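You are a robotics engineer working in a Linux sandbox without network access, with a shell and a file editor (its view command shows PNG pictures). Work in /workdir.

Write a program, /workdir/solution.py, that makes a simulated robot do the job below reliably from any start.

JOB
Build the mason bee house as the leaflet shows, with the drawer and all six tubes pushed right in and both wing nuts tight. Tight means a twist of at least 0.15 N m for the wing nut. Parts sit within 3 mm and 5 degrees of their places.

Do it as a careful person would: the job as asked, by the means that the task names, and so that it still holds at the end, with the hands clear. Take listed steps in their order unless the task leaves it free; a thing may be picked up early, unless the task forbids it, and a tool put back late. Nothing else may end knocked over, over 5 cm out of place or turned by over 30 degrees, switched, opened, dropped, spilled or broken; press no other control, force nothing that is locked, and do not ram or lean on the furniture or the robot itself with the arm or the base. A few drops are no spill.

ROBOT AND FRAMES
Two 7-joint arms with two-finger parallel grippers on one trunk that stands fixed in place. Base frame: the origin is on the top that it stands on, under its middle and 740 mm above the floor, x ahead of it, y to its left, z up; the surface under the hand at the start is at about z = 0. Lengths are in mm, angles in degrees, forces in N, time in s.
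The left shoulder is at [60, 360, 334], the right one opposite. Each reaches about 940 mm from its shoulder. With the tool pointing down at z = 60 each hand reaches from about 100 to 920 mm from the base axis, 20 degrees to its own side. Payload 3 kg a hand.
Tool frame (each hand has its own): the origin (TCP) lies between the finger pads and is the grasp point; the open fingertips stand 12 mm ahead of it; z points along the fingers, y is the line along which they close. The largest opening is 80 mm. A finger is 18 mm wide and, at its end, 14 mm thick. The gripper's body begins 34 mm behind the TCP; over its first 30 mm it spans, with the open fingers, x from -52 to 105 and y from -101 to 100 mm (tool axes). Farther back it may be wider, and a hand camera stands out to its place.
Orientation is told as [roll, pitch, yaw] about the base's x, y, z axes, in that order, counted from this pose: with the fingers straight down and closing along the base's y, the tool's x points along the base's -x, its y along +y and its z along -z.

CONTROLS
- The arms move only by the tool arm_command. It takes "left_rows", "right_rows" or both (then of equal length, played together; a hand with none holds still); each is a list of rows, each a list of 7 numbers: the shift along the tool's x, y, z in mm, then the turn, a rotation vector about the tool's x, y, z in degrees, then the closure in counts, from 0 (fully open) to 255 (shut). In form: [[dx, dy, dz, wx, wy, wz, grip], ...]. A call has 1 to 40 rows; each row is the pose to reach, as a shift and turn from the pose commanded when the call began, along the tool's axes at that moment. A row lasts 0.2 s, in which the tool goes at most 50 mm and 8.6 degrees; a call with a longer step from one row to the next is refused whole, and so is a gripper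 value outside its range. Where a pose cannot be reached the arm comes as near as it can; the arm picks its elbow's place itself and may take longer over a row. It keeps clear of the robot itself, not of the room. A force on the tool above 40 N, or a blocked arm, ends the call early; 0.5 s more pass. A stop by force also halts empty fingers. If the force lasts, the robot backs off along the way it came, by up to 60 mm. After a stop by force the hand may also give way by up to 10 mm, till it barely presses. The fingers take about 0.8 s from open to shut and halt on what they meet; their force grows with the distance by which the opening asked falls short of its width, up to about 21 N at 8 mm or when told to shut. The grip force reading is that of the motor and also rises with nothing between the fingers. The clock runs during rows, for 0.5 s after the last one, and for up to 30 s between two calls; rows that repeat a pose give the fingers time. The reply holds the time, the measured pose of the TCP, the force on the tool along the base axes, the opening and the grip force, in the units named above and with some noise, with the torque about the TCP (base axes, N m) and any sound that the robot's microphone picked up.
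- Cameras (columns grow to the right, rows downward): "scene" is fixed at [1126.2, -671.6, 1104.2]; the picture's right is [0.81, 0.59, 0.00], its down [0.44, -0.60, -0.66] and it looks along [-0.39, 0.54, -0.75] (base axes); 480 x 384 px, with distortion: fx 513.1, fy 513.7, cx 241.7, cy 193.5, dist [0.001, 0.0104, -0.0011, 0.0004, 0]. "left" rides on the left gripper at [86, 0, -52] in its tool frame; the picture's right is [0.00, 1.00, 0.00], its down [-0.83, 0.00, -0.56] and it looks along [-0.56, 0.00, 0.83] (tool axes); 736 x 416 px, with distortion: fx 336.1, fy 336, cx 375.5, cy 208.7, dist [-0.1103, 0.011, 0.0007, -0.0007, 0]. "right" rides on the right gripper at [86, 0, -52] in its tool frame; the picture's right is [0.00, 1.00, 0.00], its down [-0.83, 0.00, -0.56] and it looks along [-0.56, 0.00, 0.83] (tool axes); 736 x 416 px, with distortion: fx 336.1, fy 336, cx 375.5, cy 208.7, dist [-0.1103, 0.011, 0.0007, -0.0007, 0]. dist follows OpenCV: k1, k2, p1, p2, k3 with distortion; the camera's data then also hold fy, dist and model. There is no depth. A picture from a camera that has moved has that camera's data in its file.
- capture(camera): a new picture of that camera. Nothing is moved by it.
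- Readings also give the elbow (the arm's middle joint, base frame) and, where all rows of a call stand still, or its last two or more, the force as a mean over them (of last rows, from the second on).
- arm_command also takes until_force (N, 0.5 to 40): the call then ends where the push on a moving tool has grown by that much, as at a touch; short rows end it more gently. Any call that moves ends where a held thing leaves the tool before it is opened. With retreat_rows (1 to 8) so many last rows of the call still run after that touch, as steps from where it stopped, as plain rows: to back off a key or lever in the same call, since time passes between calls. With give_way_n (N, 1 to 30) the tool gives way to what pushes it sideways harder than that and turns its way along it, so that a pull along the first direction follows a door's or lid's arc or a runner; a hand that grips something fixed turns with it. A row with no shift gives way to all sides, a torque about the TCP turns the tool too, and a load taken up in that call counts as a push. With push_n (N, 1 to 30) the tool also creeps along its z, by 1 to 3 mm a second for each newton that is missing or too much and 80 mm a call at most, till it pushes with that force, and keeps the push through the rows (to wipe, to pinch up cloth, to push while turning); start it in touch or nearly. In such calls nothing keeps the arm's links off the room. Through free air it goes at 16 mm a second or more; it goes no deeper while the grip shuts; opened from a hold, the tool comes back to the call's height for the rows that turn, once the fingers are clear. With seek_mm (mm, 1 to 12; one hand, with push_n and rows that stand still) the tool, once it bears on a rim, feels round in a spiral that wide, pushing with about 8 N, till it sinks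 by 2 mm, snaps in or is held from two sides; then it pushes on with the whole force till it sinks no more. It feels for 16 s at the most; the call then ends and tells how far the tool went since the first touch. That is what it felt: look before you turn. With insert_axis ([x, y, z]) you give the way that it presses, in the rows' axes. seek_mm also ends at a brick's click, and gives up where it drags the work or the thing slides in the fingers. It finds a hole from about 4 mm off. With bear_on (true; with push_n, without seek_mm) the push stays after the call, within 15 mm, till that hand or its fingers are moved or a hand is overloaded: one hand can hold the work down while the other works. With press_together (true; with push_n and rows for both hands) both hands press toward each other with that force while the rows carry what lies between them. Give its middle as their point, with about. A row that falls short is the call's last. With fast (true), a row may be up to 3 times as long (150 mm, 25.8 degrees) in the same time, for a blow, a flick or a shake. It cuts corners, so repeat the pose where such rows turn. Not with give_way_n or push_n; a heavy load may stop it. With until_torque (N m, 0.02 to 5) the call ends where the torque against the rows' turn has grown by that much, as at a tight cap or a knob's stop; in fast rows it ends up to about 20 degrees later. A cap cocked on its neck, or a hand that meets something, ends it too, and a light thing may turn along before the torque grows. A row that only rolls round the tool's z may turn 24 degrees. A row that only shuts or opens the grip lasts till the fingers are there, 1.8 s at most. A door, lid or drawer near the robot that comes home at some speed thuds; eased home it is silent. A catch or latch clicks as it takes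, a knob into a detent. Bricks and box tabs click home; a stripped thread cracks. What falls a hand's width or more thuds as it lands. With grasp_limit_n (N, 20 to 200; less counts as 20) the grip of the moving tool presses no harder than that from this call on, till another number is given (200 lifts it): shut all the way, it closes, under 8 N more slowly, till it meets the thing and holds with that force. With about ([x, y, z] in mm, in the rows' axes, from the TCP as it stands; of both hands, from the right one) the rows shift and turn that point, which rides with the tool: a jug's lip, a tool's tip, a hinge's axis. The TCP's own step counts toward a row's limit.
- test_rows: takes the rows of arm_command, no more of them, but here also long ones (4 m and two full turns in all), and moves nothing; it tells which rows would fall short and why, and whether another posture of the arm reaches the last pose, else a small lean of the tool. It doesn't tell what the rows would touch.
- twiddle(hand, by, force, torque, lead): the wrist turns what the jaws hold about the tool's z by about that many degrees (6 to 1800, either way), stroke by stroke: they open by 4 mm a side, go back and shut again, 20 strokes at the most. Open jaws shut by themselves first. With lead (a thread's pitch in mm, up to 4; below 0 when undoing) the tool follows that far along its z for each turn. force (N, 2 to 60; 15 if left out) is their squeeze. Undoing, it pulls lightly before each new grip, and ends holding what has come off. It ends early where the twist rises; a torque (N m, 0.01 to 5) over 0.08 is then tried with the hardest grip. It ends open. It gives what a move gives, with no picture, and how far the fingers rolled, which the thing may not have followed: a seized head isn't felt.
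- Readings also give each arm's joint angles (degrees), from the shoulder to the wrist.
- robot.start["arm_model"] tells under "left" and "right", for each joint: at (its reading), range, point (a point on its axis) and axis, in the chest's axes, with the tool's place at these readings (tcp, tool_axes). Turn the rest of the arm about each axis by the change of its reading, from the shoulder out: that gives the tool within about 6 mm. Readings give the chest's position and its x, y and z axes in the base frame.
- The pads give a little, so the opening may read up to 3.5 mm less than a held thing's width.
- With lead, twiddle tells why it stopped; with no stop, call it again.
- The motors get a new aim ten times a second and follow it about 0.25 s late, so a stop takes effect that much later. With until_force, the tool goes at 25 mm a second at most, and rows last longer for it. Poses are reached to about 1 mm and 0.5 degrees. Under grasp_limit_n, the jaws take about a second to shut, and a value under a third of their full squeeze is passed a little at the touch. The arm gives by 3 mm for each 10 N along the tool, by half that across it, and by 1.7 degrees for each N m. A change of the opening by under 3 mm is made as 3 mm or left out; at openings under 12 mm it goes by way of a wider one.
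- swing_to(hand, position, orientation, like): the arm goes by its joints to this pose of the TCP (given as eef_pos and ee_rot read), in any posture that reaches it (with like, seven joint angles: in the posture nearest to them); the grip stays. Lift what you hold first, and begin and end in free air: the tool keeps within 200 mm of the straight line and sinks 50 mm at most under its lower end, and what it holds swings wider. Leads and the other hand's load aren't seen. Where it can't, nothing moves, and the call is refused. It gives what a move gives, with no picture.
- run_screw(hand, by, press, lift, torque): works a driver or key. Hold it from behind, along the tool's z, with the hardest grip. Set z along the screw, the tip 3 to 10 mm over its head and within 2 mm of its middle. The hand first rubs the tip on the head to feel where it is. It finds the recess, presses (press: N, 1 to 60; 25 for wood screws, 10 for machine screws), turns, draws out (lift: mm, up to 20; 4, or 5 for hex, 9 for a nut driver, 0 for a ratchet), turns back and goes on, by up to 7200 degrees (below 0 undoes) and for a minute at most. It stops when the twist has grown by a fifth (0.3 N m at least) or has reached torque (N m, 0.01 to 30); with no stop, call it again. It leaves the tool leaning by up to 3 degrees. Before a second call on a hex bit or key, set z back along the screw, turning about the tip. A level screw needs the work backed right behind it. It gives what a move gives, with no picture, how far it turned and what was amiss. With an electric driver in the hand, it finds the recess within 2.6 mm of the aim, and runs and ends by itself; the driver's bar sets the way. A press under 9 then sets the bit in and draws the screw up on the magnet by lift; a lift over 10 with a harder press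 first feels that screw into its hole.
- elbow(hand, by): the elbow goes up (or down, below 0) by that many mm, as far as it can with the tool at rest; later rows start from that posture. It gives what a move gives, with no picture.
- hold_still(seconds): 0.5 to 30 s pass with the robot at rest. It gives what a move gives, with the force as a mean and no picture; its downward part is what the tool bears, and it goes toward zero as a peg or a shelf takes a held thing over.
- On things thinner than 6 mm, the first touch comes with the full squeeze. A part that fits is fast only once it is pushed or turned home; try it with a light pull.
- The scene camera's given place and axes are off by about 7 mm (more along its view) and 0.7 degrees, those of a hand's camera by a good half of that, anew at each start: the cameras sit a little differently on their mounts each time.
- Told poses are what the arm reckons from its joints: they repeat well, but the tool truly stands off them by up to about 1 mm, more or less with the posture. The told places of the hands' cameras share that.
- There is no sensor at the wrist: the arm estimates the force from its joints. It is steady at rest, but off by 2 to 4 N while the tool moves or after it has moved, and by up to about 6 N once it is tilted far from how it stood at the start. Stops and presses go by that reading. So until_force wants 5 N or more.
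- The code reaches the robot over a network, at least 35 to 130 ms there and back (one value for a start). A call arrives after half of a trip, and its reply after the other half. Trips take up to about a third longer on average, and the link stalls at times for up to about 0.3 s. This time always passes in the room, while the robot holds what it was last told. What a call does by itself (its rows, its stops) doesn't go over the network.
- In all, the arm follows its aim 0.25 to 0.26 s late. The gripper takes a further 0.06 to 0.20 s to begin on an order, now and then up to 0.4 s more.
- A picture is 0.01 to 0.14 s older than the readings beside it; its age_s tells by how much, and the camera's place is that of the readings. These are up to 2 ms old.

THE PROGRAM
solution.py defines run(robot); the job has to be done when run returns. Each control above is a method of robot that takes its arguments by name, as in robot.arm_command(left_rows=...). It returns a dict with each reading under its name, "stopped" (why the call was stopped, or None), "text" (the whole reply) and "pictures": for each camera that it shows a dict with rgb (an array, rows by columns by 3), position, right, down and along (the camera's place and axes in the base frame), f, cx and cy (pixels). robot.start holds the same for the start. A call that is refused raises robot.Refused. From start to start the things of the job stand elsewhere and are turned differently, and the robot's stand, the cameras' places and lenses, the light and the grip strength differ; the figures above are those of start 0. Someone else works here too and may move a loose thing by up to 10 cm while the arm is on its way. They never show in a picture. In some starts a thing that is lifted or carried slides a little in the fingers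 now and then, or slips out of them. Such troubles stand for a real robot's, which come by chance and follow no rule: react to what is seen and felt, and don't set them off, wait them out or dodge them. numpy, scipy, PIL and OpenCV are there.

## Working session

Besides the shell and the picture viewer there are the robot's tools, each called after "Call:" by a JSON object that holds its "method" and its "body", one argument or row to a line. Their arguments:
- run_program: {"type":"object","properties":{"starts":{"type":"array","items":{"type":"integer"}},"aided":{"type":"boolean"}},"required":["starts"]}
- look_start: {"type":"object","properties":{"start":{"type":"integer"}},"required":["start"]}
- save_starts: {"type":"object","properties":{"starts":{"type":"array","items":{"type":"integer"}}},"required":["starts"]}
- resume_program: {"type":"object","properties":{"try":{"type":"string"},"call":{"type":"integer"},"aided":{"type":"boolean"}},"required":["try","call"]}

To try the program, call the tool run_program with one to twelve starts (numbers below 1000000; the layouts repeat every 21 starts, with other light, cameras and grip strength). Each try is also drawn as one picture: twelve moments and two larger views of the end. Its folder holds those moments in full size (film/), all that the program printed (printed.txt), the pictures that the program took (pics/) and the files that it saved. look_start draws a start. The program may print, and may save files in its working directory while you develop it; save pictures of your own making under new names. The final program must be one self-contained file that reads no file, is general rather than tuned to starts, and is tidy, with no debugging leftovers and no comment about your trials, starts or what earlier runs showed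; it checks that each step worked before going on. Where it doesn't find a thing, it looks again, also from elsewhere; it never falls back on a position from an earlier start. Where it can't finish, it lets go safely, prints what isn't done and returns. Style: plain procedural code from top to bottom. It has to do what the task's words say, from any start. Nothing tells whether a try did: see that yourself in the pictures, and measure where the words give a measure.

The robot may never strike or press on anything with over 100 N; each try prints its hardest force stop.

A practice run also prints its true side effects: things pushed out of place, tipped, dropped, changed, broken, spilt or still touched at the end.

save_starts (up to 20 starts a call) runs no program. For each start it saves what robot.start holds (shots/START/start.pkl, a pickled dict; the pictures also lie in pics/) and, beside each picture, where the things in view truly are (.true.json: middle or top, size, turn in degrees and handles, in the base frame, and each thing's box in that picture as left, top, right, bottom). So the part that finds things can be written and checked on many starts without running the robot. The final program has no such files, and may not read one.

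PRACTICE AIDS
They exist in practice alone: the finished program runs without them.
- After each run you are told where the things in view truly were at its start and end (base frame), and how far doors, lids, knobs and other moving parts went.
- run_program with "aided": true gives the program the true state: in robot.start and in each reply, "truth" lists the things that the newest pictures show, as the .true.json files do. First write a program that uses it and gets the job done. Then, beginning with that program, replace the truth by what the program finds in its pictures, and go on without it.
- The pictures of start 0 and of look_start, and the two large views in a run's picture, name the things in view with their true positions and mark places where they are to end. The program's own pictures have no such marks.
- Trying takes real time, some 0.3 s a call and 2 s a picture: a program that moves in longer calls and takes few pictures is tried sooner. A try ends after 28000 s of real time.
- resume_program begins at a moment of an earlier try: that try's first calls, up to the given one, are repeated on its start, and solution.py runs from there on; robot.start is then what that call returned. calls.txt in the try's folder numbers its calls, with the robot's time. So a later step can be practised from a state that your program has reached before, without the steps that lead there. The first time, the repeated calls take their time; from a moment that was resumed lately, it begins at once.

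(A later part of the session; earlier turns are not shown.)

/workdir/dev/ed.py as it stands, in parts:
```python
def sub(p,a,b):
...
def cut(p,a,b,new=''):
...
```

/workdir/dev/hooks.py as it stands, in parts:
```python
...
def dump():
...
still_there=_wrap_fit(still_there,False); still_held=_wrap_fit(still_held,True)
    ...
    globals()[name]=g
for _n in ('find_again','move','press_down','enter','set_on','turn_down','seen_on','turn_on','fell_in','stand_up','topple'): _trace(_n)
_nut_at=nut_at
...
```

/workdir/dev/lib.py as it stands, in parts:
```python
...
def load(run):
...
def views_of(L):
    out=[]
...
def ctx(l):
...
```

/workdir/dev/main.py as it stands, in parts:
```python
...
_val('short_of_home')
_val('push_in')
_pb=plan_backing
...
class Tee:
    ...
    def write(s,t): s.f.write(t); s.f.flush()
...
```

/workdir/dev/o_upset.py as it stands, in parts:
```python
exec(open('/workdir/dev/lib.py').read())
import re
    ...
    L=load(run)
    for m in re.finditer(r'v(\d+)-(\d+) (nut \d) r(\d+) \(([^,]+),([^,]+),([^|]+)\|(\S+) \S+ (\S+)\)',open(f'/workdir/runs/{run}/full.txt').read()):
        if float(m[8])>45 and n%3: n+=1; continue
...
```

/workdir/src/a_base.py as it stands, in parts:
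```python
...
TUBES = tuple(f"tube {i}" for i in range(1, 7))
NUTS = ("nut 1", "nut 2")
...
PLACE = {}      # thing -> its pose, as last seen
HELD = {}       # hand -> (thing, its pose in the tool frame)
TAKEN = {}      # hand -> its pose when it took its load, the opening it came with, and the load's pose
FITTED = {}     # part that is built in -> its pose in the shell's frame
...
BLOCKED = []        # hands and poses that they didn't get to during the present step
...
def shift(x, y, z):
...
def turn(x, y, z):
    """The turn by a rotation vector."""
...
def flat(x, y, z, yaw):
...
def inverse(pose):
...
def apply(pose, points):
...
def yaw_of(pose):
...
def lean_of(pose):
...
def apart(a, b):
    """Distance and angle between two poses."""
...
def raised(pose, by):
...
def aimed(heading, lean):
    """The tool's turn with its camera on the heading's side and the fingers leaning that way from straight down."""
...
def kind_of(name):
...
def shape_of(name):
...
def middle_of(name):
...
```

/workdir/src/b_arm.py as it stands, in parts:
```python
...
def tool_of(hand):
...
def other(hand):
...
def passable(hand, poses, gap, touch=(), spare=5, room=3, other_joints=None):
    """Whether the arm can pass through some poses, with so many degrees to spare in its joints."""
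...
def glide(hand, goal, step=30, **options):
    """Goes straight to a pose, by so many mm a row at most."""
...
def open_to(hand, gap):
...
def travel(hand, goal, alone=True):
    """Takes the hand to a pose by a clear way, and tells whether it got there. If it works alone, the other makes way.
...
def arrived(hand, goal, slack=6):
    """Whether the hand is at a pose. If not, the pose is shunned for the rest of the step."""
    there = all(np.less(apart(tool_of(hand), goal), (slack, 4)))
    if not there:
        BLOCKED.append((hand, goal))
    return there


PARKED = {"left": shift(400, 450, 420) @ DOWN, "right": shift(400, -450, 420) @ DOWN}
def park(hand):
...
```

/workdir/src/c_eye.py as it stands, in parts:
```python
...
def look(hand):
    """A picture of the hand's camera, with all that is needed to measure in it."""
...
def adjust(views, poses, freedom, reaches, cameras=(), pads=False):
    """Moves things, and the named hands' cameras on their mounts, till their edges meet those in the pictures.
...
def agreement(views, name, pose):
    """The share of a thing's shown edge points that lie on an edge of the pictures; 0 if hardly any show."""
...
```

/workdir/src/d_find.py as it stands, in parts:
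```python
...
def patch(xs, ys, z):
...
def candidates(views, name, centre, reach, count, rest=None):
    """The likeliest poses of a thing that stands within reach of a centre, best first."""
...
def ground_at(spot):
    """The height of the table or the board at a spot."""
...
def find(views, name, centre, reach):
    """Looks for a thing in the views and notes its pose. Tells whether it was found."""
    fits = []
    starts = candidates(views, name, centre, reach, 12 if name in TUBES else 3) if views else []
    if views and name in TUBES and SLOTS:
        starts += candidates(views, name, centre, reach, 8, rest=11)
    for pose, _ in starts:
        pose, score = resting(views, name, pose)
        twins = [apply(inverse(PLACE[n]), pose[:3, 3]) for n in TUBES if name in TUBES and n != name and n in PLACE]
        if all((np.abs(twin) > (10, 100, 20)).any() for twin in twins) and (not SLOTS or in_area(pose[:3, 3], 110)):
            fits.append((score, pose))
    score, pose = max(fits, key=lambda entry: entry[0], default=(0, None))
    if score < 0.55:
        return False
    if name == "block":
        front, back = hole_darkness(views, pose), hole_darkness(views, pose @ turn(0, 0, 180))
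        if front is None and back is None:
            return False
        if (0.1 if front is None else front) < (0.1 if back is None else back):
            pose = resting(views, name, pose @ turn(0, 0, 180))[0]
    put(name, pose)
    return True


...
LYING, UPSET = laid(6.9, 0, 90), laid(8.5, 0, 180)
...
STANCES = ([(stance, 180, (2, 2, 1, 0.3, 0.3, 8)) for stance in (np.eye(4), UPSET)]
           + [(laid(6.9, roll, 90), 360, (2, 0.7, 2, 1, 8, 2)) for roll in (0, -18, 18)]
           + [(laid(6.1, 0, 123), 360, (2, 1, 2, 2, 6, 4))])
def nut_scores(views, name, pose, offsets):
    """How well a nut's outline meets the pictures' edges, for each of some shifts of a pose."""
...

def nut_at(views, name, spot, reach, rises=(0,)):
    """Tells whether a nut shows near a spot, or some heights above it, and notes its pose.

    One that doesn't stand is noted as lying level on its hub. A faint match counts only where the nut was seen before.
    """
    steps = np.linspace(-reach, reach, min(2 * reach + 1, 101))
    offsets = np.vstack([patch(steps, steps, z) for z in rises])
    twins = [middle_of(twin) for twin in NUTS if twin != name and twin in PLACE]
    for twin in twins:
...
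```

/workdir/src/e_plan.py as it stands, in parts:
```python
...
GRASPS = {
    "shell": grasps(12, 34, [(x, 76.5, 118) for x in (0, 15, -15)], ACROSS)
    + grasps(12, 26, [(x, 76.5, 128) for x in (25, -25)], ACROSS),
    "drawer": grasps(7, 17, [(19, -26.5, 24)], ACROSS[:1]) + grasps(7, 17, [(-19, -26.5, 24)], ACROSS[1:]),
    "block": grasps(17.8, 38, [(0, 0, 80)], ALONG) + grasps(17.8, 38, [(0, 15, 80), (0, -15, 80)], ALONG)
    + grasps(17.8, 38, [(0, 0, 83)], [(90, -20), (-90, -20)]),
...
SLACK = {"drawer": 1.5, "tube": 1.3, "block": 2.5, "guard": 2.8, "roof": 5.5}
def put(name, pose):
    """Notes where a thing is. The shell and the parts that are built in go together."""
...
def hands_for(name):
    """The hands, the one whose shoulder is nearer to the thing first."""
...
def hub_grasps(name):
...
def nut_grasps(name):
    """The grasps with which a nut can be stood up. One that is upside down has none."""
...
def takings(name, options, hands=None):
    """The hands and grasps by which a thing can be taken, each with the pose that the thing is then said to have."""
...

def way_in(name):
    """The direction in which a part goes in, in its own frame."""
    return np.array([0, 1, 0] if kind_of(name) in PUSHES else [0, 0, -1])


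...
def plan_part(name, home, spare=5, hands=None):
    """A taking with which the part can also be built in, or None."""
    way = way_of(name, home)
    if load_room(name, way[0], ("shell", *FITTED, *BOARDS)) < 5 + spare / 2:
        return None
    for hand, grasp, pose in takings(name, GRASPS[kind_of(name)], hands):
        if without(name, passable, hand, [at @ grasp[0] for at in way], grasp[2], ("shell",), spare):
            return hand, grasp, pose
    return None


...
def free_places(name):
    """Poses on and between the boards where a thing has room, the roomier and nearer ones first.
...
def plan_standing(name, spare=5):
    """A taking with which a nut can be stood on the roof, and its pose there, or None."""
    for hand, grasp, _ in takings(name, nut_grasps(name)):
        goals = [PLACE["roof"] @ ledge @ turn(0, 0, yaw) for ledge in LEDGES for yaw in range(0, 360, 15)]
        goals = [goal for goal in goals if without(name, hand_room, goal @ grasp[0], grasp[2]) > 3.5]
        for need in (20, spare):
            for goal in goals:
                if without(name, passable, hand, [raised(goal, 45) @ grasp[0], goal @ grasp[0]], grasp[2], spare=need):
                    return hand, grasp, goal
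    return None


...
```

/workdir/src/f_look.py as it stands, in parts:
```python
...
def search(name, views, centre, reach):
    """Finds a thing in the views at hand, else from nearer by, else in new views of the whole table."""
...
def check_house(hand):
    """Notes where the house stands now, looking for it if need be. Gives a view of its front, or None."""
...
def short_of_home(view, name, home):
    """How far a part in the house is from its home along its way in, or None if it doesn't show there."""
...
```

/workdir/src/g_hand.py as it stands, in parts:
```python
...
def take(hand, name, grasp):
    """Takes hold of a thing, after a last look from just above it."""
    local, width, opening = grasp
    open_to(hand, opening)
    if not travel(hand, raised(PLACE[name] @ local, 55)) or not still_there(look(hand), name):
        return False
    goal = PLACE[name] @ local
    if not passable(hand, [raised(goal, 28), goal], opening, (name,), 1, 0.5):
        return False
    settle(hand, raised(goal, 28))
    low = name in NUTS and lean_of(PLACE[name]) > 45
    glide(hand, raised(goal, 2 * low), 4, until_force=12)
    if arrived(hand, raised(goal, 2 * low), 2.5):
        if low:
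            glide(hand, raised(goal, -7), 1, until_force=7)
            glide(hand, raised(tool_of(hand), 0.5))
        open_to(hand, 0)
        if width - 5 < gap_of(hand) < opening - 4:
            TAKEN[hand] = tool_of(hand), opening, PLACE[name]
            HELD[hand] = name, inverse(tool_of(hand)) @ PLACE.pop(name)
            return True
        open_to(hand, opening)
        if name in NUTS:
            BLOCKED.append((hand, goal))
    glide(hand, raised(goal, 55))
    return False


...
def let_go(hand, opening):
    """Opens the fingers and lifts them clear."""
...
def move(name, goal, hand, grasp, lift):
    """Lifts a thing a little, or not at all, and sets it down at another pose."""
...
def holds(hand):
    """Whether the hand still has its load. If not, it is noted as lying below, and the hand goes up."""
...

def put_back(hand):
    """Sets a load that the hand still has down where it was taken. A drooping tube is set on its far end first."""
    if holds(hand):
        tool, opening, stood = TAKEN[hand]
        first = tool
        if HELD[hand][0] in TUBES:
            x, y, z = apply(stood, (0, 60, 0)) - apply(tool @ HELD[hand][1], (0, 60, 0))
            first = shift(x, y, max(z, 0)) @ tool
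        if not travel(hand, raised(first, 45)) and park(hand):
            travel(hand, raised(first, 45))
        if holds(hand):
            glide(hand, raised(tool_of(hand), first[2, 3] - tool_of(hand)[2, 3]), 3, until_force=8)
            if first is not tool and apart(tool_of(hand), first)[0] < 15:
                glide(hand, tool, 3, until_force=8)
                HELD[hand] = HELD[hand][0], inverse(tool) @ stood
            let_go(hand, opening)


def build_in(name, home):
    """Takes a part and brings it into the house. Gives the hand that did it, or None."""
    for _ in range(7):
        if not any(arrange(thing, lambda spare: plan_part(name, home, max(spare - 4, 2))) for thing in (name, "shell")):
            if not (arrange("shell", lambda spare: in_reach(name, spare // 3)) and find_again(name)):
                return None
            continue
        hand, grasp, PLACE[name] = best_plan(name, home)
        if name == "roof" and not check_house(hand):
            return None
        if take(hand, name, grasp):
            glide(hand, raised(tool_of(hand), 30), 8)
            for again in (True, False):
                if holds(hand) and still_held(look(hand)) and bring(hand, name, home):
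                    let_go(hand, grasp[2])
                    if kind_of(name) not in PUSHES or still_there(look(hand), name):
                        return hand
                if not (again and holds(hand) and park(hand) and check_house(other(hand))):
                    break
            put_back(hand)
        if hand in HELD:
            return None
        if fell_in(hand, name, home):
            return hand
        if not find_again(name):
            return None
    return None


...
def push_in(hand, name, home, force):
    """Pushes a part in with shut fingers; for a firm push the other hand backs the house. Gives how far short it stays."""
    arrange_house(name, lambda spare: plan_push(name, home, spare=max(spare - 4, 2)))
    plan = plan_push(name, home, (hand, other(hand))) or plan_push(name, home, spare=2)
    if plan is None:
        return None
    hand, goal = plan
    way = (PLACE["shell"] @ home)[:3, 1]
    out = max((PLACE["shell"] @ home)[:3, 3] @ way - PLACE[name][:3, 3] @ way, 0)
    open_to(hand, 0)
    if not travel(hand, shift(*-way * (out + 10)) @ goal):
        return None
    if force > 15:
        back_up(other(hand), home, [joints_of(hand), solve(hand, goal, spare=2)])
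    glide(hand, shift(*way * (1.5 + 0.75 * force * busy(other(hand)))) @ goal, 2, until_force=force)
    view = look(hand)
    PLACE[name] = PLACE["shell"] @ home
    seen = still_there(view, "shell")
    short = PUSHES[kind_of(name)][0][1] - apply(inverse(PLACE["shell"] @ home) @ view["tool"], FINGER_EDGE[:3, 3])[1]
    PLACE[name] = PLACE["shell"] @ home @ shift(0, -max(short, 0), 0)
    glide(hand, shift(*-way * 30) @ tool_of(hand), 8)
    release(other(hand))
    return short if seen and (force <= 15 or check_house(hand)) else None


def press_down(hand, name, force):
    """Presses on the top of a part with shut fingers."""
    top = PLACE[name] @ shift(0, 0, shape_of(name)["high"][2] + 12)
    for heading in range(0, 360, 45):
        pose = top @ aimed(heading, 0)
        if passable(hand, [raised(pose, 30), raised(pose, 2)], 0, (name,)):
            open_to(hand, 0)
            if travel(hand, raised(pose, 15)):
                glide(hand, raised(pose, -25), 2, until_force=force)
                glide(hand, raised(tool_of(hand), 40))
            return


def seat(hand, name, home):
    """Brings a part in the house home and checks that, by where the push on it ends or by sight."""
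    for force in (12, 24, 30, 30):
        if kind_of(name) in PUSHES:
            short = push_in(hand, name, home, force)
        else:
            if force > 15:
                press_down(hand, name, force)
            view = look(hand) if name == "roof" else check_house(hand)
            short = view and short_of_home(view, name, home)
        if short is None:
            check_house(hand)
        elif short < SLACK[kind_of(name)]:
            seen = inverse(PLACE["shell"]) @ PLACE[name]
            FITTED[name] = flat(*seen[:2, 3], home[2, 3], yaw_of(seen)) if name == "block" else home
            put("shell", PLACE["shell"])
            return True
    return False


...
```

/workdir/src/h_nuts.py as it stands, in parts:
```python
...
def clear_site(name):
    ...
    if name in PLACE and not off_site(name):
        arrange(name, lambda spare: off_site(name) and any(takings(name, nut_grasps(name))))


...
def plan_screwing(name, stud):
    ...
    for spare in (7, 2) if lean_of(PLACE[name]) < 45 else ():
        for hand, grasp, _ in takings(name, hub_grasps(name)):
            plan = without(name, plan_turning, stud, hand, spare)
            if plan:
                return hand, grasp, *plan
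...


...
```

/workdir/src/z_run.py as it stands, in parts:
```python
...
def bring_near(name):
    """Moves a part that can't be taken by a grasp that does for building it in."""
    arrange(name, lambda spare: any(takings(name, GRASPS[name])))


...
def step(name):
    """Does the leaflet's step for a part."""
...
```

View /tmp/o.png

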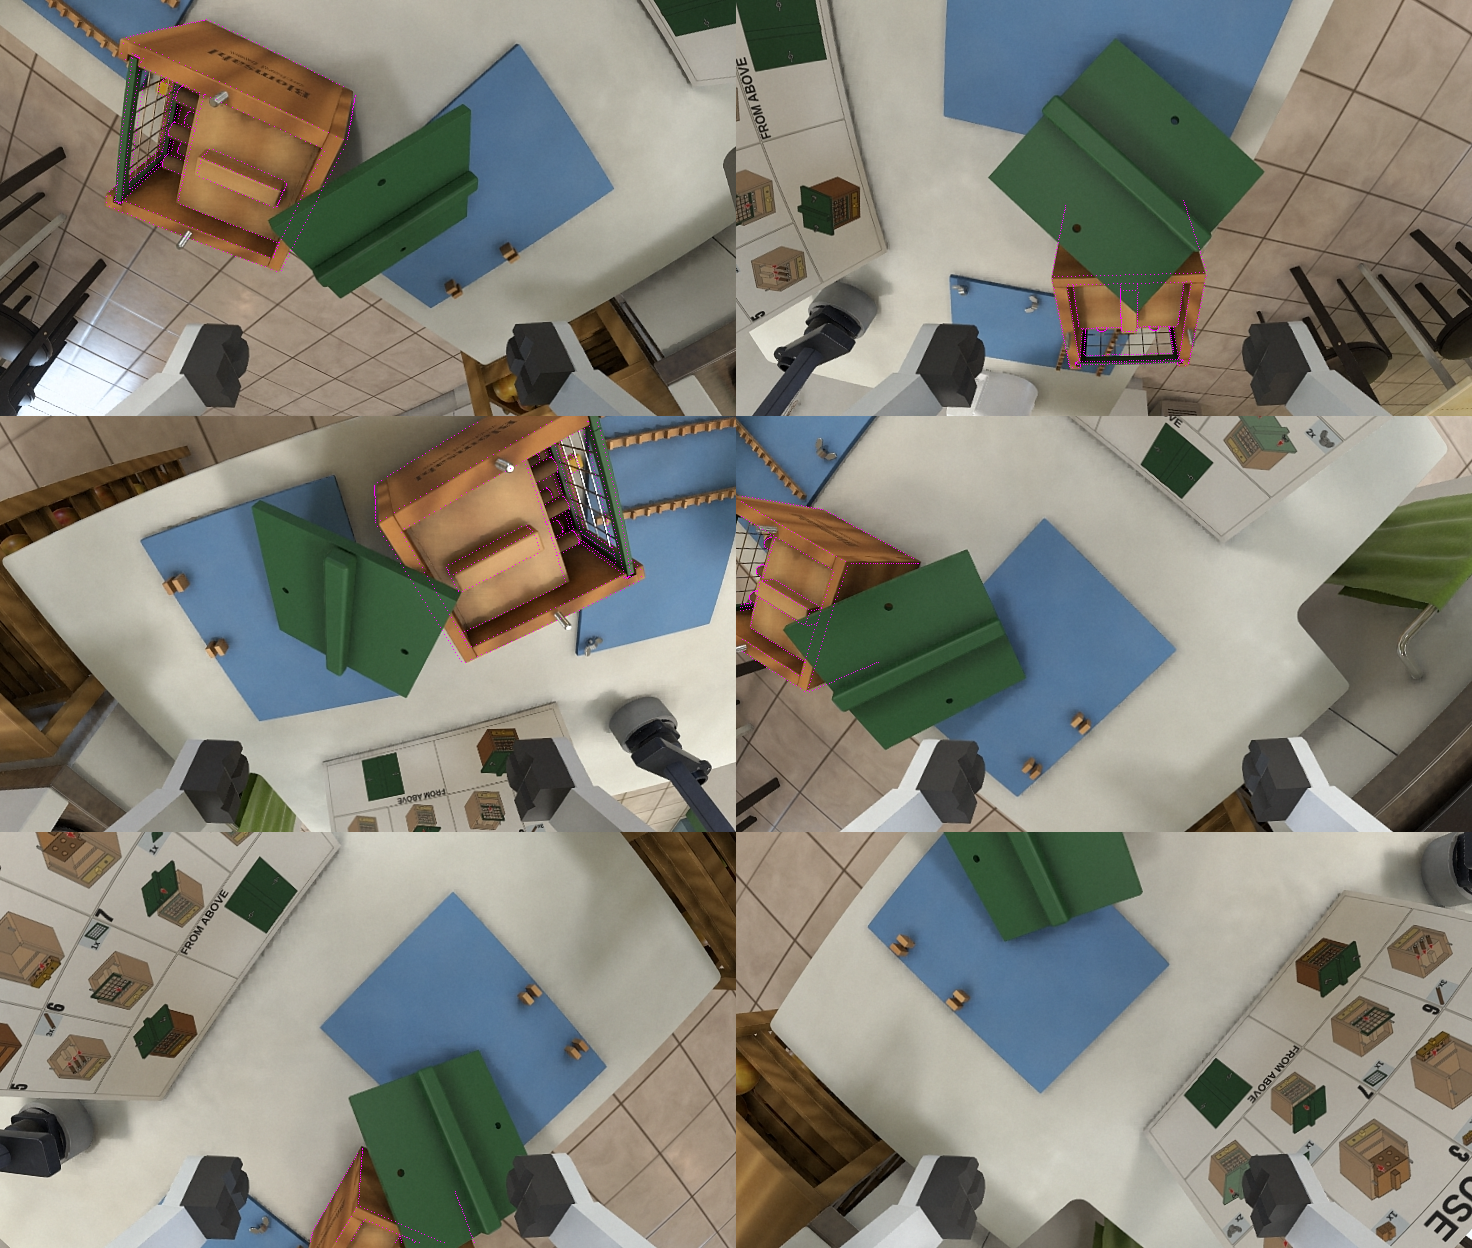

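```bash
cd /workdir && cat > /tmp/mk.py <<'E'
exec(open('/workdir/dev/lib.py').read())
import re
cases=[]
pat=re.compile(r'v(\d+)-(\d+) (nut \d) r(\d+) (NONE|\((.*?)\|(.*?)\) (\S+) (\S+))')
def pose(m):
    p=shift(*map(float,m[6].split(','))); p[:3,:3]=Rotation.from_euler('xyz',list(map(float,m[7].split())),degrees=True).as_matrix(); return p
for d in sorted(glob.glob('/workdir/runs/04[2-5]_*')):
    run=d.split('/')[-1]
    try: lines=open(d+'/full.txt').read().split('\n'); L=load(run)
    except Exception: continue
    ev=[(i,pat.search(t)) for i,t in enumerate(lines) if pat.search(t)]
    for k,(i,m) in enumerate(ev):
        if m[4]!='7': continue
        n=m[3]; l=L[int(m[1])]
        if n not in l['place']: continue
        same=[(j,x) for j,x in ev if x[3]==n]; q=[j for j,_ in same].index(i); ref=None; kind=None
        after=lines[i+2].startswith('move(')
        if not after and q and same[q-1][1][4]!='7' and same[q-1][1][5]!='NONE' and i-same[q-1][0]<8: ref=pose(same[q-1][1]); kind='prior2'
        elif after and q+1<len(same) and same[q+1][1][4]!='7' and same[q+1][1][5]!='NONE': ref=pose(same[q+1][1]); kind='moved'
        if ref is not None:
            l=dict(l); l['picture']={k:v for k,v in l['picture'].items() if k!='rgb'}; cases.append((run,int(m[1]),n,kind,ref,l))
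pickle.dump(cases,open('/workdir/dev/nut1.pkl','wb')); print(len(cases),sum(c[3]=='moved' for c in cases))
E
python /tmp/mk.py
cat > dev/nut1.py <<'E'
import os; os.environ['OMP_NUM_THREADS']=os.environ['OPENBLAS_NUM_THREADS']='1'
exec(open('/workdir/dev/lib.py').read())
cv2.setNumThreads(1)
cases=pickle.load(open('/workdir/dev/nut1.pkl','rb'))
def one(c):
    run,i,n,kind,ref,l=c; l['picture']['rgb']=cv2.imdecode(l['png'],1); ctx(l); v=views_of([l])[0]; prior=PLACE[n]
    ok=still_there(v,n); f=lambda p: min(apart(ref,p)[1],apart(ref,p@turn(0,0,180))[1])
    return f"{run[1:3]}_{run[-3:]} v{i} {kind} lean{lean_of(ref):.0f} prior {apart(ref,prior)[0]:.1f}/{f(prior):.0f}",ok,apart(ref,PLACE[n])[0],f(PLACE[n])
import multiprocessing as mp
R=mp.Pool(2).map(one,cases)
bad=[r for r in R if not r[1] or r[2]>2.5 or r[3]>8]
for r in bad: print(r[0],'->',r[1],'%.1f/%.0f'%r[2:])
print(len(R),'lost',sum(not r[1] for r in R),'wrong',sum(r[1] for r in bad))
E
time python dev/nut1.py
```

```text
166 34
42_135 v135 prior2 lean90 prior 0.0/0 -> False 0.0/0
42_139 v98 moved lean90 prior 14.1/11 -> True 12.6/5
42_139 v104 moved lean90 prior 13.9/33 -> True 9.4/5
43_138 v7 moved lean0 prior 13.8/33 -> False 13.8/33
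44_146 v10 prior2 lean90 prior 0.0/0 -> False 0.0/0
44_146 v19 moved lean90 prior 3.8/84 -> False 3.8/84
44_146 v308 prior2 lean0 prior 0.0/0 -> True 17.7/180
44_148 v113 prior2 lean90 prior 0.0/0 -> False 0.0/0
44_148 v137 prior2 lean0 prior 0.1/0 -> True 7.7/1
44_148 v140 prior2 lean0 prior 0.0/0 -> True 7.4/1
44_148 v143 prior2 lean0 prior 0.1/0 -> True 7.5/1
44_148 v146 prior2 lean0 prior 0.1/0 -> True 8.3/1
44_148 v149 prior2 lean0 prior 0.0/0 -> True 8.0/2
44_149 v85 moved lean90 prior 7.6/38 -> False 7.6/38
44_149 v143 prior2 lean0 prior 0.1/0 -> True 1.3/24
44_149 v147 prior2 lean0 prior 0.1/0 -> True 1.1/19
44_150 v90 prior2 lean0 prior 0.0/0 -> True 0.5/38
44_151 v105 prior2 lean0 prior 0.0/0 -> False 0.0/0
44_152 v80 moved lean0 prior 4.3/1 -> True 4.9/1
44_152 v131 prior2 lean0 prior 0.0/0 -> True 7.5/0
44_152 v134 prior2 lean0 prior 0.0/0 -> True 7.2/0
44_152 v137 prior2 lean0 prior 0.1/0 -> True 10.7/180
44_152 v140 prior2 lean0 prior 0.0/0 -> True 7.4/0
44_152 v143 prior2 lean0 prior 0.0/0 -> True 7.1/1
44_152 v146 prior2 lean0 prior 0.1/0 -> True 7.3/0
45_156 v94 moved lean0 prior 9.2/119 -> False 9.2/119
45_156 v97 prior2 lean0 prior 0.0/0 -> True 7.7/118
45_156 v100 prior2 lean0 prior 0.0/0 -> True 8.0/119
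45_159 v112 prior2 lean0 prior 0.1/0 -> False 0.1/0
45_163 v100 moved lean90 prior 8.4/7 -> True 7.5/1
45_166 v113 prior2 lean0 prior 0.0/0 -> True 1.0/34
166 lost 9 wrong 22
real	0m50.930s
user	1m38.585s
sys	0m0.934s
```

```bash
cd /workdir && cat dev/ed.py | head -20; cat > /tmp/e.py <<'E'
exec(open('/workdir/dev/ed.py').read())
cut(D,'def nut_at(views','@@END@@','''def stance_of(pose):
    return np.eye(4) if lean_of(pose) < 45 else LYING if lean_of(pose) < 160 else UPSET


def nut_noted(pose):
    """The pose that is noted for a nut: one that doesn't stand is taken to lie level on its hub."""
    stance = stance_of(pose)
    x, y, z = apply(pose, (0, 0, 8.5)) - apply(stance, (0, 0, 8.5))
    yaw = np.degrees(np.arctan2(pose[0, 2], -pose[1, 2])) if stance is LYING else yaw_of(pose)
    return flat(x, y, z if z > 20 else 8 * (z > 4), yaw) @ stance


def expected(name, pose):
    """How much a nut's pose is favoured for being turned as the nut was last noted."""
    turns = [apart(PLACE[name], nut_noted(pose) @ turn(0, 0, half))[1] for half in (0, 180) if name in PLACE]
    return 1.5 if min(turns, default=180) < 12 else 0.8 if stance_of(pose) is UPSET else 1


def nut_at(views, name, spot, reach, rises=(0,)):
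    """Tells whether a nut shows near a spot, or some heights above it, and notes its pose.

    A faint match counts only where the nut was seen before.
    """
    steps = np.linspace(-reach, reach, min(2 * reach + 1, 101))
    offsets = np.vstack([patch(steps, steps, z) for z in rises])
    twins = [middle_of(twin) for twin in NUTS if twin != name and twin in PLACE]
    for twin in twins:
        offsets = offsets[np.linalg.norm(spot + offsets - twin, axis=1) > 16]
    if spot[2] < 20 and len(views) > 1:
        grounds = [ground_at(spot + offsets + (x, y, 0)) for x in (-9, 9) for y in (-9, 9)]
        offsets = np.vstack([offsets[(np.min(grounds, 0) <= z) & (np.max(grounds, 0) >= z)] + (0, 0, z - spot[2])
                             for z in (0, 8)])
    fits = []
    for stance, period, freedom in STANCES:
        starts = []
        for yaw in range(0, period, 10):
            scores = nut_scores(views, name, flat(*spot, yaw) @ stance, offsets)
            starts.append((scores.max(), flat(*spot + offsets[scores.argmax()], yaw) @ stance))
        for _, start in sorted(starts, key=lambda entry: -entry[0] * expected(name, entry[1]))[:3]:
            pose = adjust(views, {name: start}, freedom, (3, 2, 2))[name]
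            if all(np.linalg.norm(apply(pose, (0, 0, 8.5)) - twin) > 13 for twin in twins):
                score = nut_scores(views, name, pose, np.zeros((1, 3)))[0] * agreement(views, name, pose)
                fits.append((score, nut_noted(pose)))
    score, pose = max(fits, key=lambda entry: entry[0] * expected(name, entry[1]), default=(0, np.eye(4)))
    if name in PLACE and stance_of(pose) is not LYING and pose[:3, 0] @ PLACE[name][:3, 0] < 0:
        pose = pose @ turn(0, 0, 180)
    if score > 0.19:
        put(name, pose)
    return score > 0.1 and name in PLACE and apart(pose, PLACE[name])[0] < 3.5
''') if False else None
E
python - <<'E'
p='/workdir/src/d_find.py'; s=open(p).read(); i=s.index('def nut_at(views')
t=open('/tmp/e.py').read(); new=t[t.index("'''def stance_of")+3:t.index("''') if False")]
open(p,'w').write(s[:i]+new)
E
python dev/nut1.py
```

```text
def sub(p,a,b):
    s=open(p).read(); assert s.count(a)==1,(p,a[:60],s.count(a)); open(p,'w').write(s.replace(a,b))
def cut(p,a,b,new=''):
    s=open(p).read(); i=s.index(a); j=s.index(b,i) if b else len(s); open(p,'w').write(s[:i]+new+s[j:]); return s[i:j]
A,B,C,D,P,F,G,H,Z=['/workdir/src/'+n+'.py' for n in 'a_base b_arm c_eye d_find e_plan f_look g_hand h_nuts z_run'.split()]
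42_135 v135 prior2 lean90 prior 0.0/0 -> False 0.0/0
42_139 v98 moved lean90 prior 14.1/11 -> True 12.8/6
42_139 v104 moved lean90 prior 13.9/33 -> True 9.4/5
43_138 v7 moved lean0 prior 13.8/33 -> False 13.8/33
44_146 v10 prior2 lean90 prior 0.0/0 -> False 0.0/0
44_146 v19 moved lean90 prior 3.8/84 -> False 3.8/84
44_146 v308 prior2 lean0 prior 0.0/0 -> True 17.7/180
44_148 v137 prior2 lean0 prior 0.1/0 -> True 7.7/1
44_148 v140 prior2 lean0 prior 0.0/0 -> True 7.4/1
44_148 v143 prior2 lean0 prior 0.1/0 -> True 7.5/1
44_148 v146 prior2 lean0 prior 0.1/0 -> True 8.3/1
44_148 v149 prior2 lean0 prior 0.0/0 -> True 8.0/2
44_149 v85 moved lean90 prior 7.6/38 -> False 7.6/38
44_151 v105 prior2 lean0 prior 0.0/0 -> False 0.0/0
44_152 v80 moved lean0 prior 4.3/1 -> True 4.9/1
44_152 v131 prior2 lean0 prior 0.0/0 -> True 7.5/0
44_152 v134 prior2 lean0 prior 0.0/0 -> True 7.2/0
44_152 v137 prior2 lean0 prior 0.1/0 -> True 6.9/0
44_152 v140 prior2 lean0 prior 0.0/0 -> True 7.4/0
44_152 v143 prior2 lean0 prior 0.0/0 -> True 7.1/1
44_152 v146 prior2 lean0 prior 0.1/0 -> True 7.3/0
45_156 v94 moved lean0 prior 9.2/119 -> False 9.2/119
45_159 v112 prior2 lean0 prior 0.1/0 -> False 0.1/0
45_163 v100 moved lean90 prior 8.4/7 -> True 7.5/1
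166 lost 8 wrong 16
```

```bash
cd /workdir && ls runs/045_start165 runs/045_start165/pics | head -24; sed -n '1,4p;620,623p' runs/045_start165/calls.txt | cut -c1-400; du -sh runs; df -h /workdir | tail -1
```

```text
runs/045_start165:
calls.txt
film
film.png
full.txt
log.pkl
moves.txt
pics
printed.txt
solution.py
states.pkl

runs/045_start165/pics:
000_left.json
000_left.png
000_right.json
000_right.png
000_scene.json
000_scene.png
006_left.json
006_left.png
009_left.json
009_left.png
014_left.json
1 1.3 s arm_command
2 3.3 s arm_command
3 4.9 s arm_command
4 6.0 s hold_still
620 884.4 s capture
621 886.4 s arm_command
622 889.1 s swing_to
623 891.1 s arm_command
6.2G	runs
/dev/vda        252G  7.7G   74G  10% /
```

```bash
cd /workdir && cat > /tmp/e.py <<'E'
exec(open('/workdir/dev/ed.py').read())
# A
sub(G,'''    if not passable(hand, [raised(goal, 28), goal], opening, (name,), 1, 0.5):
        return False
''','''    if apart(tool_of(hand), goal)[1] > 20 or not passable(hand, [raised(goal, 28), goal], opening, (name,), 1, 0.5):
        return False
''')
# B
sub(B,'''    """Whether the hand is at a pose. If not, the pose is shunned for the rest of the step."""
    there = all(np.less(apart(tool_of(hand), goal), (slack, 4)))
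    if not there:
''','''    """Whether the hand is at a pose. If not, the pose is shunned in this step, till the hand gets there after all."""
    there = all(np.less(apart(tool_of(hand), goal), (slack, 4)))
    BLOCKED[:] = [(who, missed) for who, missed in BLOCKED if who != hand or np.greater(apart(goal, missed), (8, 4)).any()]
    if not there:
''')
# C
sub(P,'''def way_in(name):''','''def liftings(name, options, hands=None):
    """The takings by which a thing can also be lifted high: not those below the other, parked hand."""
    hands = [hand for hand in hands or hands_for(name) if np.linalg.norm((PARKED[other(hand)][:3, 3] - middle_of(name))[:2]) > 220]
    return takings(name, options, hands) if hands else ()


def way_in(name):''')
sub(P,'for hand, grasp, pose in takings(name, GRASPS[kind_of(name)], hands):','for hand, grasp, pose in liftings(name, GRASPS[kind_of(name)], hands):')
sub(P,'for hand, grasp, _ in takings(name, nut_grasps(name)):','for hand, grasp, _ in liftings(name, nut_grasps(name)):')
sub(H,'for hand, grasp, _ in takings(name, hub_grasps(name)):','for hand, grasp, _ in liftings(name, hub_grasps(name)):')
sub(H,'any(takings(name, nut_grasps(name)))','any(liftings(name, nut_grasps(name)))')
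sub(Z,'any(takings(name, GRASPS[name]))','any(liftings(name, GRASPS[name]))')
# D
cut(G,'def put_back(hand):','def build_in','''def resting_places(hand):
    """The poses in which the hand's load can be set down: where it was taken, then some free ones."""
    name, stood = HELD[hand][0], TAKEN[hand][2]
    yield stood
    park(hand)
    yield stood
    PLACE[name] = stood
    places = free_places(name)
    del PLACE[name]
    yield from places[::len(places) // 12 + 1]


def put_back(hand):
    """Sets down a load that the hand still has. A drooping tube is set on its far end first."""
    if not holds(hand):
        return
    name, (taken, opening, stood) = HELD[hand][0], TAKEN[hand]
    for place in resting_places(hand):
        if not holds(hand):
            return
        first = tool = place @ inverse(stood) @ taken
        if name in TUBES:
            x, y, z = apply(place, (0, 60, 0)) - apply(tool @ HELD[hand][1], (0, 60, 0))
            first = shift(x, y, max(z, 0)) @ tool
        if travel(hand, raised(first, 45)):
            break
    if holds(hand):
        glide(hand, raised(tool_of(hand), first[2, 3] - tool_of(hand)[2, 3]), 3, until_force=8)
        if first is not tool and apart(tool_of(hand), first)[0] < 15:
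            glide(hand, tool, 3, until_force=8)
            HELD[hand] = name, inverse(tool) @ place
        let_go(hand, opening)


''')
# E
cut(G,'def press_down(hand','def seat(','''def press_down(hand, name, home, force):
    """Presses on the top of a part with shut fingers. Gives how far from home a corner of it may be after that, or None."""
    top = shift(0, 0, shape_of(name)["high"][2] + 12)
    for heading in range(0, 360, 45):
        pose = PLACE[name] @ top @ aimed(heading, 0)
        if passable(hand, [raised(pose, 30), raised(pose, 2)], 0, (name,)):
            open_to(hand, 0)
            if travel(hand, raised(pose, 15)):
                touched = not glide(hand, raised(pose, -25), 2, until_force=force)
                height = (inverse(PLACE["shell"] @ home @ top) @ tool_of(hand))[2, 3] - 1
                glide(hand, raised(tool_of(hand), 40))
                return 2 * height if touched and height > -3 else None
    return None


''')
sub(G,'''            if force > 15:
                press_down(hand, name, force)
            view = look(hand) if name == "roof" else check_house(hand)
            short = view and short_of_home(view, name, home)
''','''            view = look(hand) if name == "roof" else check_house(hand)
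            short = view and short_of_home(view, name, home)
            if short is not None and short >= SLACK[name]:
                short = press_down(hand, name, home, force)
''')
sub(G,"by where the push on it ends or by sight.","by sight or by where the push on it ends.")
# roof at its fitted height
sub(D,'''    starts = candidates(views, name, centre, reach, 12 if name in TUBES else 3) if views else []
''','''    rest = PLACE[name][2, 3] if name in FITTED else None
    starts = candidates(views, name, centre, reach, 12 if name in TUBES else 3, rest) if views else []
''')
E
python /tmp/e.py; sed -i "s/for _n in ('find_again','move','press_down',/for _n in ('find_again','move',/; s/^_val('push_in')/_val('push_in'); _val('press_down')/" dev/hooks.py
cat > /tmp/mk.py <<'E'
exec(open('/workdir/dev/lib.py').read())
out={}
for d in sorted(glob.glob('/workdir/runs/0[34]*_start*')):
    try: S=pickle.load(open(d+'/states.pkl','rb'))
    except Exception: continue
    for b in S.values():
        st=pickle.loads(b)
        if st[0]=='survey' and len(st)==12 and all(n in st[4] for n in NUTS): out[int(d.split('start')[1])]=(st[4],st[-2])
pickle.dump(out,open('/workdir/dev/layouts.pkl','wb'))
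import collections
print(len(out),sorted(collections.Counter(s%21 for s in out).items()))
for s,(P,_) in sorted(out.items(),key=lambda e:e[0]%21): 
    t=[(n,round(lean_of(P[n]),1)) for n in ('block','drawer','roof','shell','guard') if lean_of(P[n])>1.5]
    if t: print(s,s%21,t)
print(sorted(out))
E
python /tmp/mk.py
```

```text
42 [(0, 1), (1, 1), (2, 1), (3, 2), (4, 2), (5, 2), (6, 1), (7, 2), (8, 2), (9, 3), (10, 2), (11, 2), (12, 3), (13, 2), (14, 3), (15, 2), (16, 2), (17, 2), (18, 3), (19, 2), (20, 2)]
147 0 [('block', np.float64(6.2)), ('drawer', np.float64(1.6))]
109 4 [('drawer', np.float64(1.5))]
151 4 [('drawer', np.float64(1.6))]
110 5 [('block', np.float64(5.6))]
152 5 [('block', np.float64(5.6))]
113 8 [('block', np.float64(5.8))]
155 8 [('block', np.float64(5.7))]
116 11 [('block', np.float64(8.3))]
137 11 [('block', np.float64(8.5))]
119 14 [('drawer', np.float64(1.7))]
161 14 [('drawer', np.float64(1.8))]
121 16 [('block', np.float64(6.3)), ('drawer', np.float64(1.5))]
163 16 [('block', np.float64(6.3)), ('drawer', np.float64(1.7))]
146 20 [('drawer', np.float64(1.5))]
167 20 [('drawer', np.float64(1.8))]
[108, 109, 110, 111, 112, 113, 114, 115, 116, 117, 118, 119, 120, 121, 122, 123, 135, 136, 137, 138, 139, 140, 141, 143, 144, 145, 146, 147, 148, 149, 150, 151, 152, 154, 155, 156, 159, 161, 163, 165, 166, 167]
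```

```bash
cd /workdir && ls && wc -l src/*.py && ls dev && cat dev/build.sh && cat dev/main.py && cat dev/hooks.py
```

```text
dev
pics
runs
shots
solution.py
src
start0
   240 src/a_base.py
   352 src/b_arm.py
   247 src/c_eye.py
   311 src/d_find.py
   402 src/e_plan.py
   248 src/f_look.py
   303 src/g_hand.py
   227 src/h_nuts.py
    74 src/z_run.py
  2404 total
base0.py
build.sh
crops.py
dims.pkl
dims.py
dims2.py
ed.py
hooks.py
layouts.pkl
lib.py
m3.py
m4.py
main.py
mock.py
mocks.sh
nut1.pkl
nut1.py
o_b.py
o_bulge.py
o_cover.py
o_drops.py
o_home.py
o_lean.py
o_moves.py
o_nut.py
o_nut2.py
o_nut3.py
o_nutcrops.py
o_nutv.py
o_pads.py
o_plan.py
o_plan2.py
o_rails.py
o_roll.py
o_shell.py
o_sp.py
o_spread.py
o_still.py
o_trunk.py
o_tube.py
o_upset.py
o_why.py
rep.sh
sheet.py
smoke.py
t1.py
t2.py
t3.py
t4.py
t5.py
t6.py
t7.py
t8.py
t9.py
t_survey.py
truth.py
vis0.py
zoom.py
#!/bin/bash
# usage: build.sh [tail files]
cd /workdir; cat src/[a-z]_*.py "$@" > solution.py; python3 -c "import ast;ast.parse(open('solution.py').read())"
import traceback
_roll=roll
def roll(hand,angle,step=12,**o):
    ok=_roll(hand,angle,step,**o); r=ROBOT['now']
    if GRIP[hand]==255: print(f"   roll {angle:.0f} {'' if ok else 'STOP'} z{r[hand+'_eef_pos'][2]} T{twist_of(hand):.2f} gap {gap_of(hand)}",[l[:80] for l in r['text'].split('\n') if 'sound' in l] or '')
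    return ok
def _val(name):
    f=globals()[name]
    def g(*a,**k):
        r=f(*a,**k); print(f"{name}({','.join(x for x in a if isinstance(x,str))}) = {r if r is None else round(float(r),1)} c{CALLS[0]}"); return r
    globals()[name]=g
_val('short_of_home')
_val('push_in')
_pb=plan_backing
def plan_backing(h,p,*a):
    r=_pb(h,p,*a)
    if len(a)==1: print('backing',h,r is not None and show(inverse(PLACE['shell'])@r))
    return r
_holds=holds
def holds(h):
    n=HELD.get(h); r=_holds(h)
    if n and not r: print('DROPPED',n[0],show(PLACE[n[0]]),CALLS[0])
    return r
_plan_place=plan_place
def plan_place(name,need,*a):
    t=time.process_time(); r=_plan_place(name,need,*a); print(f"plan_place {name} {show(PLACE[name])} ->",r and f"{show(r[0])} {r[1]} lift {r[3]}",'%.0fs'%(time.process_time()-t)); return r
import sys
class Tee:
    def __init__(s): s.f=open('full.txt','w'); s.o=sys.stdout
    def write(s,t): s.f.write(t); s.f.flush()
    def flush(s): pass
def run(robot):
    tee=sys.stdout=Tee(); t0=time.process_time()
    parts = ["drawer", "block", *TUBES, "guard", "roof", *NUTS]
    try:
        tag=begin0(robot)
        if tag and tag!='survey': parts=parts[parts.index(tag)+1:]
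        if tag or survey():
            if not tag: mark('survey')
            while parts and step(parts[0]):
                mark(parts.pop(0))
        for hand in HANDS:
            release(hand); put_back(hand)
        for hand in HANDS: park(hand)
    except Exception:
        e=traceback.format_exc(); print(e); tee.o.write(e[-400:])
    finally:
        sys.stdout=tee.o; dump()
    print("Not done: " + ", ".join(parts) if parts else "built.", 'cpu %.0f'%(time.process_time()-t0))

import pickle, time, glob, json, os
LOG=[]
_make_view=make_view
def make_view(hand,picture,tool,gap):
    LOG.append(dict(hand=hand,picture={k:v for k,v in picture.items() if k!='rgb'},png=cv2.imencode('.png',picture['rgb'])[1],tool=tool,gap=gap,place={k:v.copy() for k,v in PLACE.items()},held=dict(HELD),mount=dict(MOUNT),white=dict(WHITE),fitted=dict(FITTED),t=ROBOT['now']['time_s'],joints={k:joints_of(k) for k in HANDS}))
    v=_make_view(hand,picture,tool,gap); v['id']=len(LOG)-1
    return v
STATES={}; CALLS=[0]
class Counting:
    def __init__(s,r): s.r=r; s.Refused=r.Refused
    def __getattr__(s,k):
        f=getattr(s.r,k)
        def g(**a):
            CALLS[0]+=1
            try: return f(**a)
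            except s.Refused as e: REFUSED[0]=str(e)[:300]; raise
        return g
def mark(tag):
    STATES[round(ROBOT['now']['time_s'],1)]=pickle.dumps((tag,GRIP,MOUNT,WHITE,PLACE,HELD,FITTED,HOLDING,TAKEN,SLOTS,{h:ROBOT[h] for h in HANDS},CALLS[0]))
    print(f"MARK {tag} call={CALLS[0]} t={ROBOT['now']['time_s']}")
def dump():
    for l in LOG:
        if 'rgb' in l['picture']:
            l['picture']=dict(l['picture']); l['png']=cv2.imencode('.png',l['picture'].pop('rgb'))[1]
    pickle.dump(LOG,open('log.pkl','wb')); pickle.dump(STATES,open('states.pkl','wb'))
def begin0(robot):
    ROBOT.update(robot=Counting(robot),now=robot.start)
    t=round(robot.start['time_s'],1)
    if t>1:
        for f in sorted(glob.glob('/workdir/runs/*/states.pkl'))[::-1]:
            S=pickle.load(open(f,'rb')); k=[k for k in S if abs(k-t)<0.6]
            if k:
                tag,*ds,slots,arms,CALLS[0]=pickle.loads(S[k[0]]); SLOTS.extend(slots)
                for a,b in zip((GRIP,MOUNT,WHITE,PLACE,HELD,FITTED,HOLDING,TAKEN),ds): a.update(b)
                ROBOT.update(arms); print('resumed',tag,f); return tag
        print('NO STATE',t); raise SystemExit
    for h in HANDS: ROBOT[h]=read_arm(robot.start,h); ROBOT[h]['parked']=solve(h,PARKED[h]); GRIP[h]=0; MOUNT[h]=np.eye(4)
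def show(p): return f"({p[0,3]:.1f},{p[1,3]:.1f},{p[2,3]:.1f}|{' '.join(f'{a:.1f}' for a in Rotation.from_matrix(p[:3,:3]).as_euler('xyz',degrees=True))})"
def brief(h,tag=''):
    r=ROBOT['now']
    print(tag,r[h+'_eef_pos'],r[h+'_ee_rot'],'F',r[h+'_ft_force'],'T',r[h+'_wrist_torque'],'gap',r[h+'_finger_gap'],[l[:260] for l in r['text'].split('\n') if l and not l.startswith(('left','right','chest','time','stops so'))])
_order=order; MOVES=open('moves.txt','w'); REFUSED=['']
def order(control,**a):
    ok=_order(control,**a)
    if control!='hold_still':
        h=a.get('hand') or ('left' if 'left_rows' in a else 'right'); r=ROBOT['now']
        MOVES.write(f"c{CALLS[0]} {control[:5]} {h[0]} {ok} {r[h+'_eef_pos']} {r[h+'_ee_rot']} q{np.round(r[h+'_joint angles']).astype(int).tolist()} F{r[h+'_ft_force']} g{r[h+'_finger_gap']} {np.round(a['like']).astype(int).tolist() if 'like' in a else ''} {[l[:200] for l in r['text'].split(chr(10)) if l and not l.startswith(('left','right','chest','time','stops so'))] if ok is not None else REFUSED[0]}\n"); MOVES.flush()
    if not ok:
        h=a.get('hand') or ('left' if 'left_rows' in a else 'right'); r=ROBOT['now']
        print(f"  STOP c{CALLS[0]} {h} {r[h+'_eef_pos']} F{r[h+'_ft_force']}",str(r['stopped']).split('):')[-1][:34])
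    return ok
def _wrap_fit(f,held):
    def g(view,*a):
        get=lambda: HELD[view['hand']][1] if held else PLACE[a[0]]
        b=get().copy(); ok=f(view,*a); n=HELD[view['hand']][0] if held else a[0]
        print(f"  v{view['id']} {'held ' if held else ''}{n} {'' if ok else 'LOST'}{show(inverse(b)@get())} {agreement([view],n,view['tool']@get() if held else get()):.2f}")
        return ok
    return g
still_there=_wrap_fit(still_there,False); still_held=_wrap_fit(still_held,True)
def _trace(name,only_fail=False):
    f=globals()[name]
    def g(*a,**k):
        r=f(*a,**k)
        if not only_fail or not r: print(f"{name}({','.join(x for x in a if isinstance(x,str))}) -> {bool(r)} c{CALLS[0]}")
        return r
    globals()[name]=g
for _n in ('find_again','move','enter','set_on','turn_down','seen_on','turn_on','fell_in','stand_up','topple'): _trace(_n)
_nut_at=nut_at
def nut_at(views,name,spot,reach,*a,**k):
    ok=_nut_at(views,name,spot,reach,*a,**k)
    print(f"  v{views[0]['id']}-{views[-1]['id']} {name} r{reach}",f"{show(PLACE[name])} {nut_scores(views,name,PLACE[name],np.zeros((1,3)))[0]:.2f} {agreement(views,name,PLACE[name]):.2f}" if ok else f'NONE {np.round(spot)}')
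    return ok
for _n in ('take','travel','find','survey','check_house','arrange','line_up','bring','all_home'): _trace(_n,True)
_steady=steady
def steady(h,*a):
    _steady(h,*a); print('steady',h,h in HOLDING,f"c{CALLS[0]}")
_put_back=put_back
def put_back(h):
    if h in HELD: print('put_back',h,HELD[h][0],f"c{CALLS[0]}")
    _put_back(h)
```

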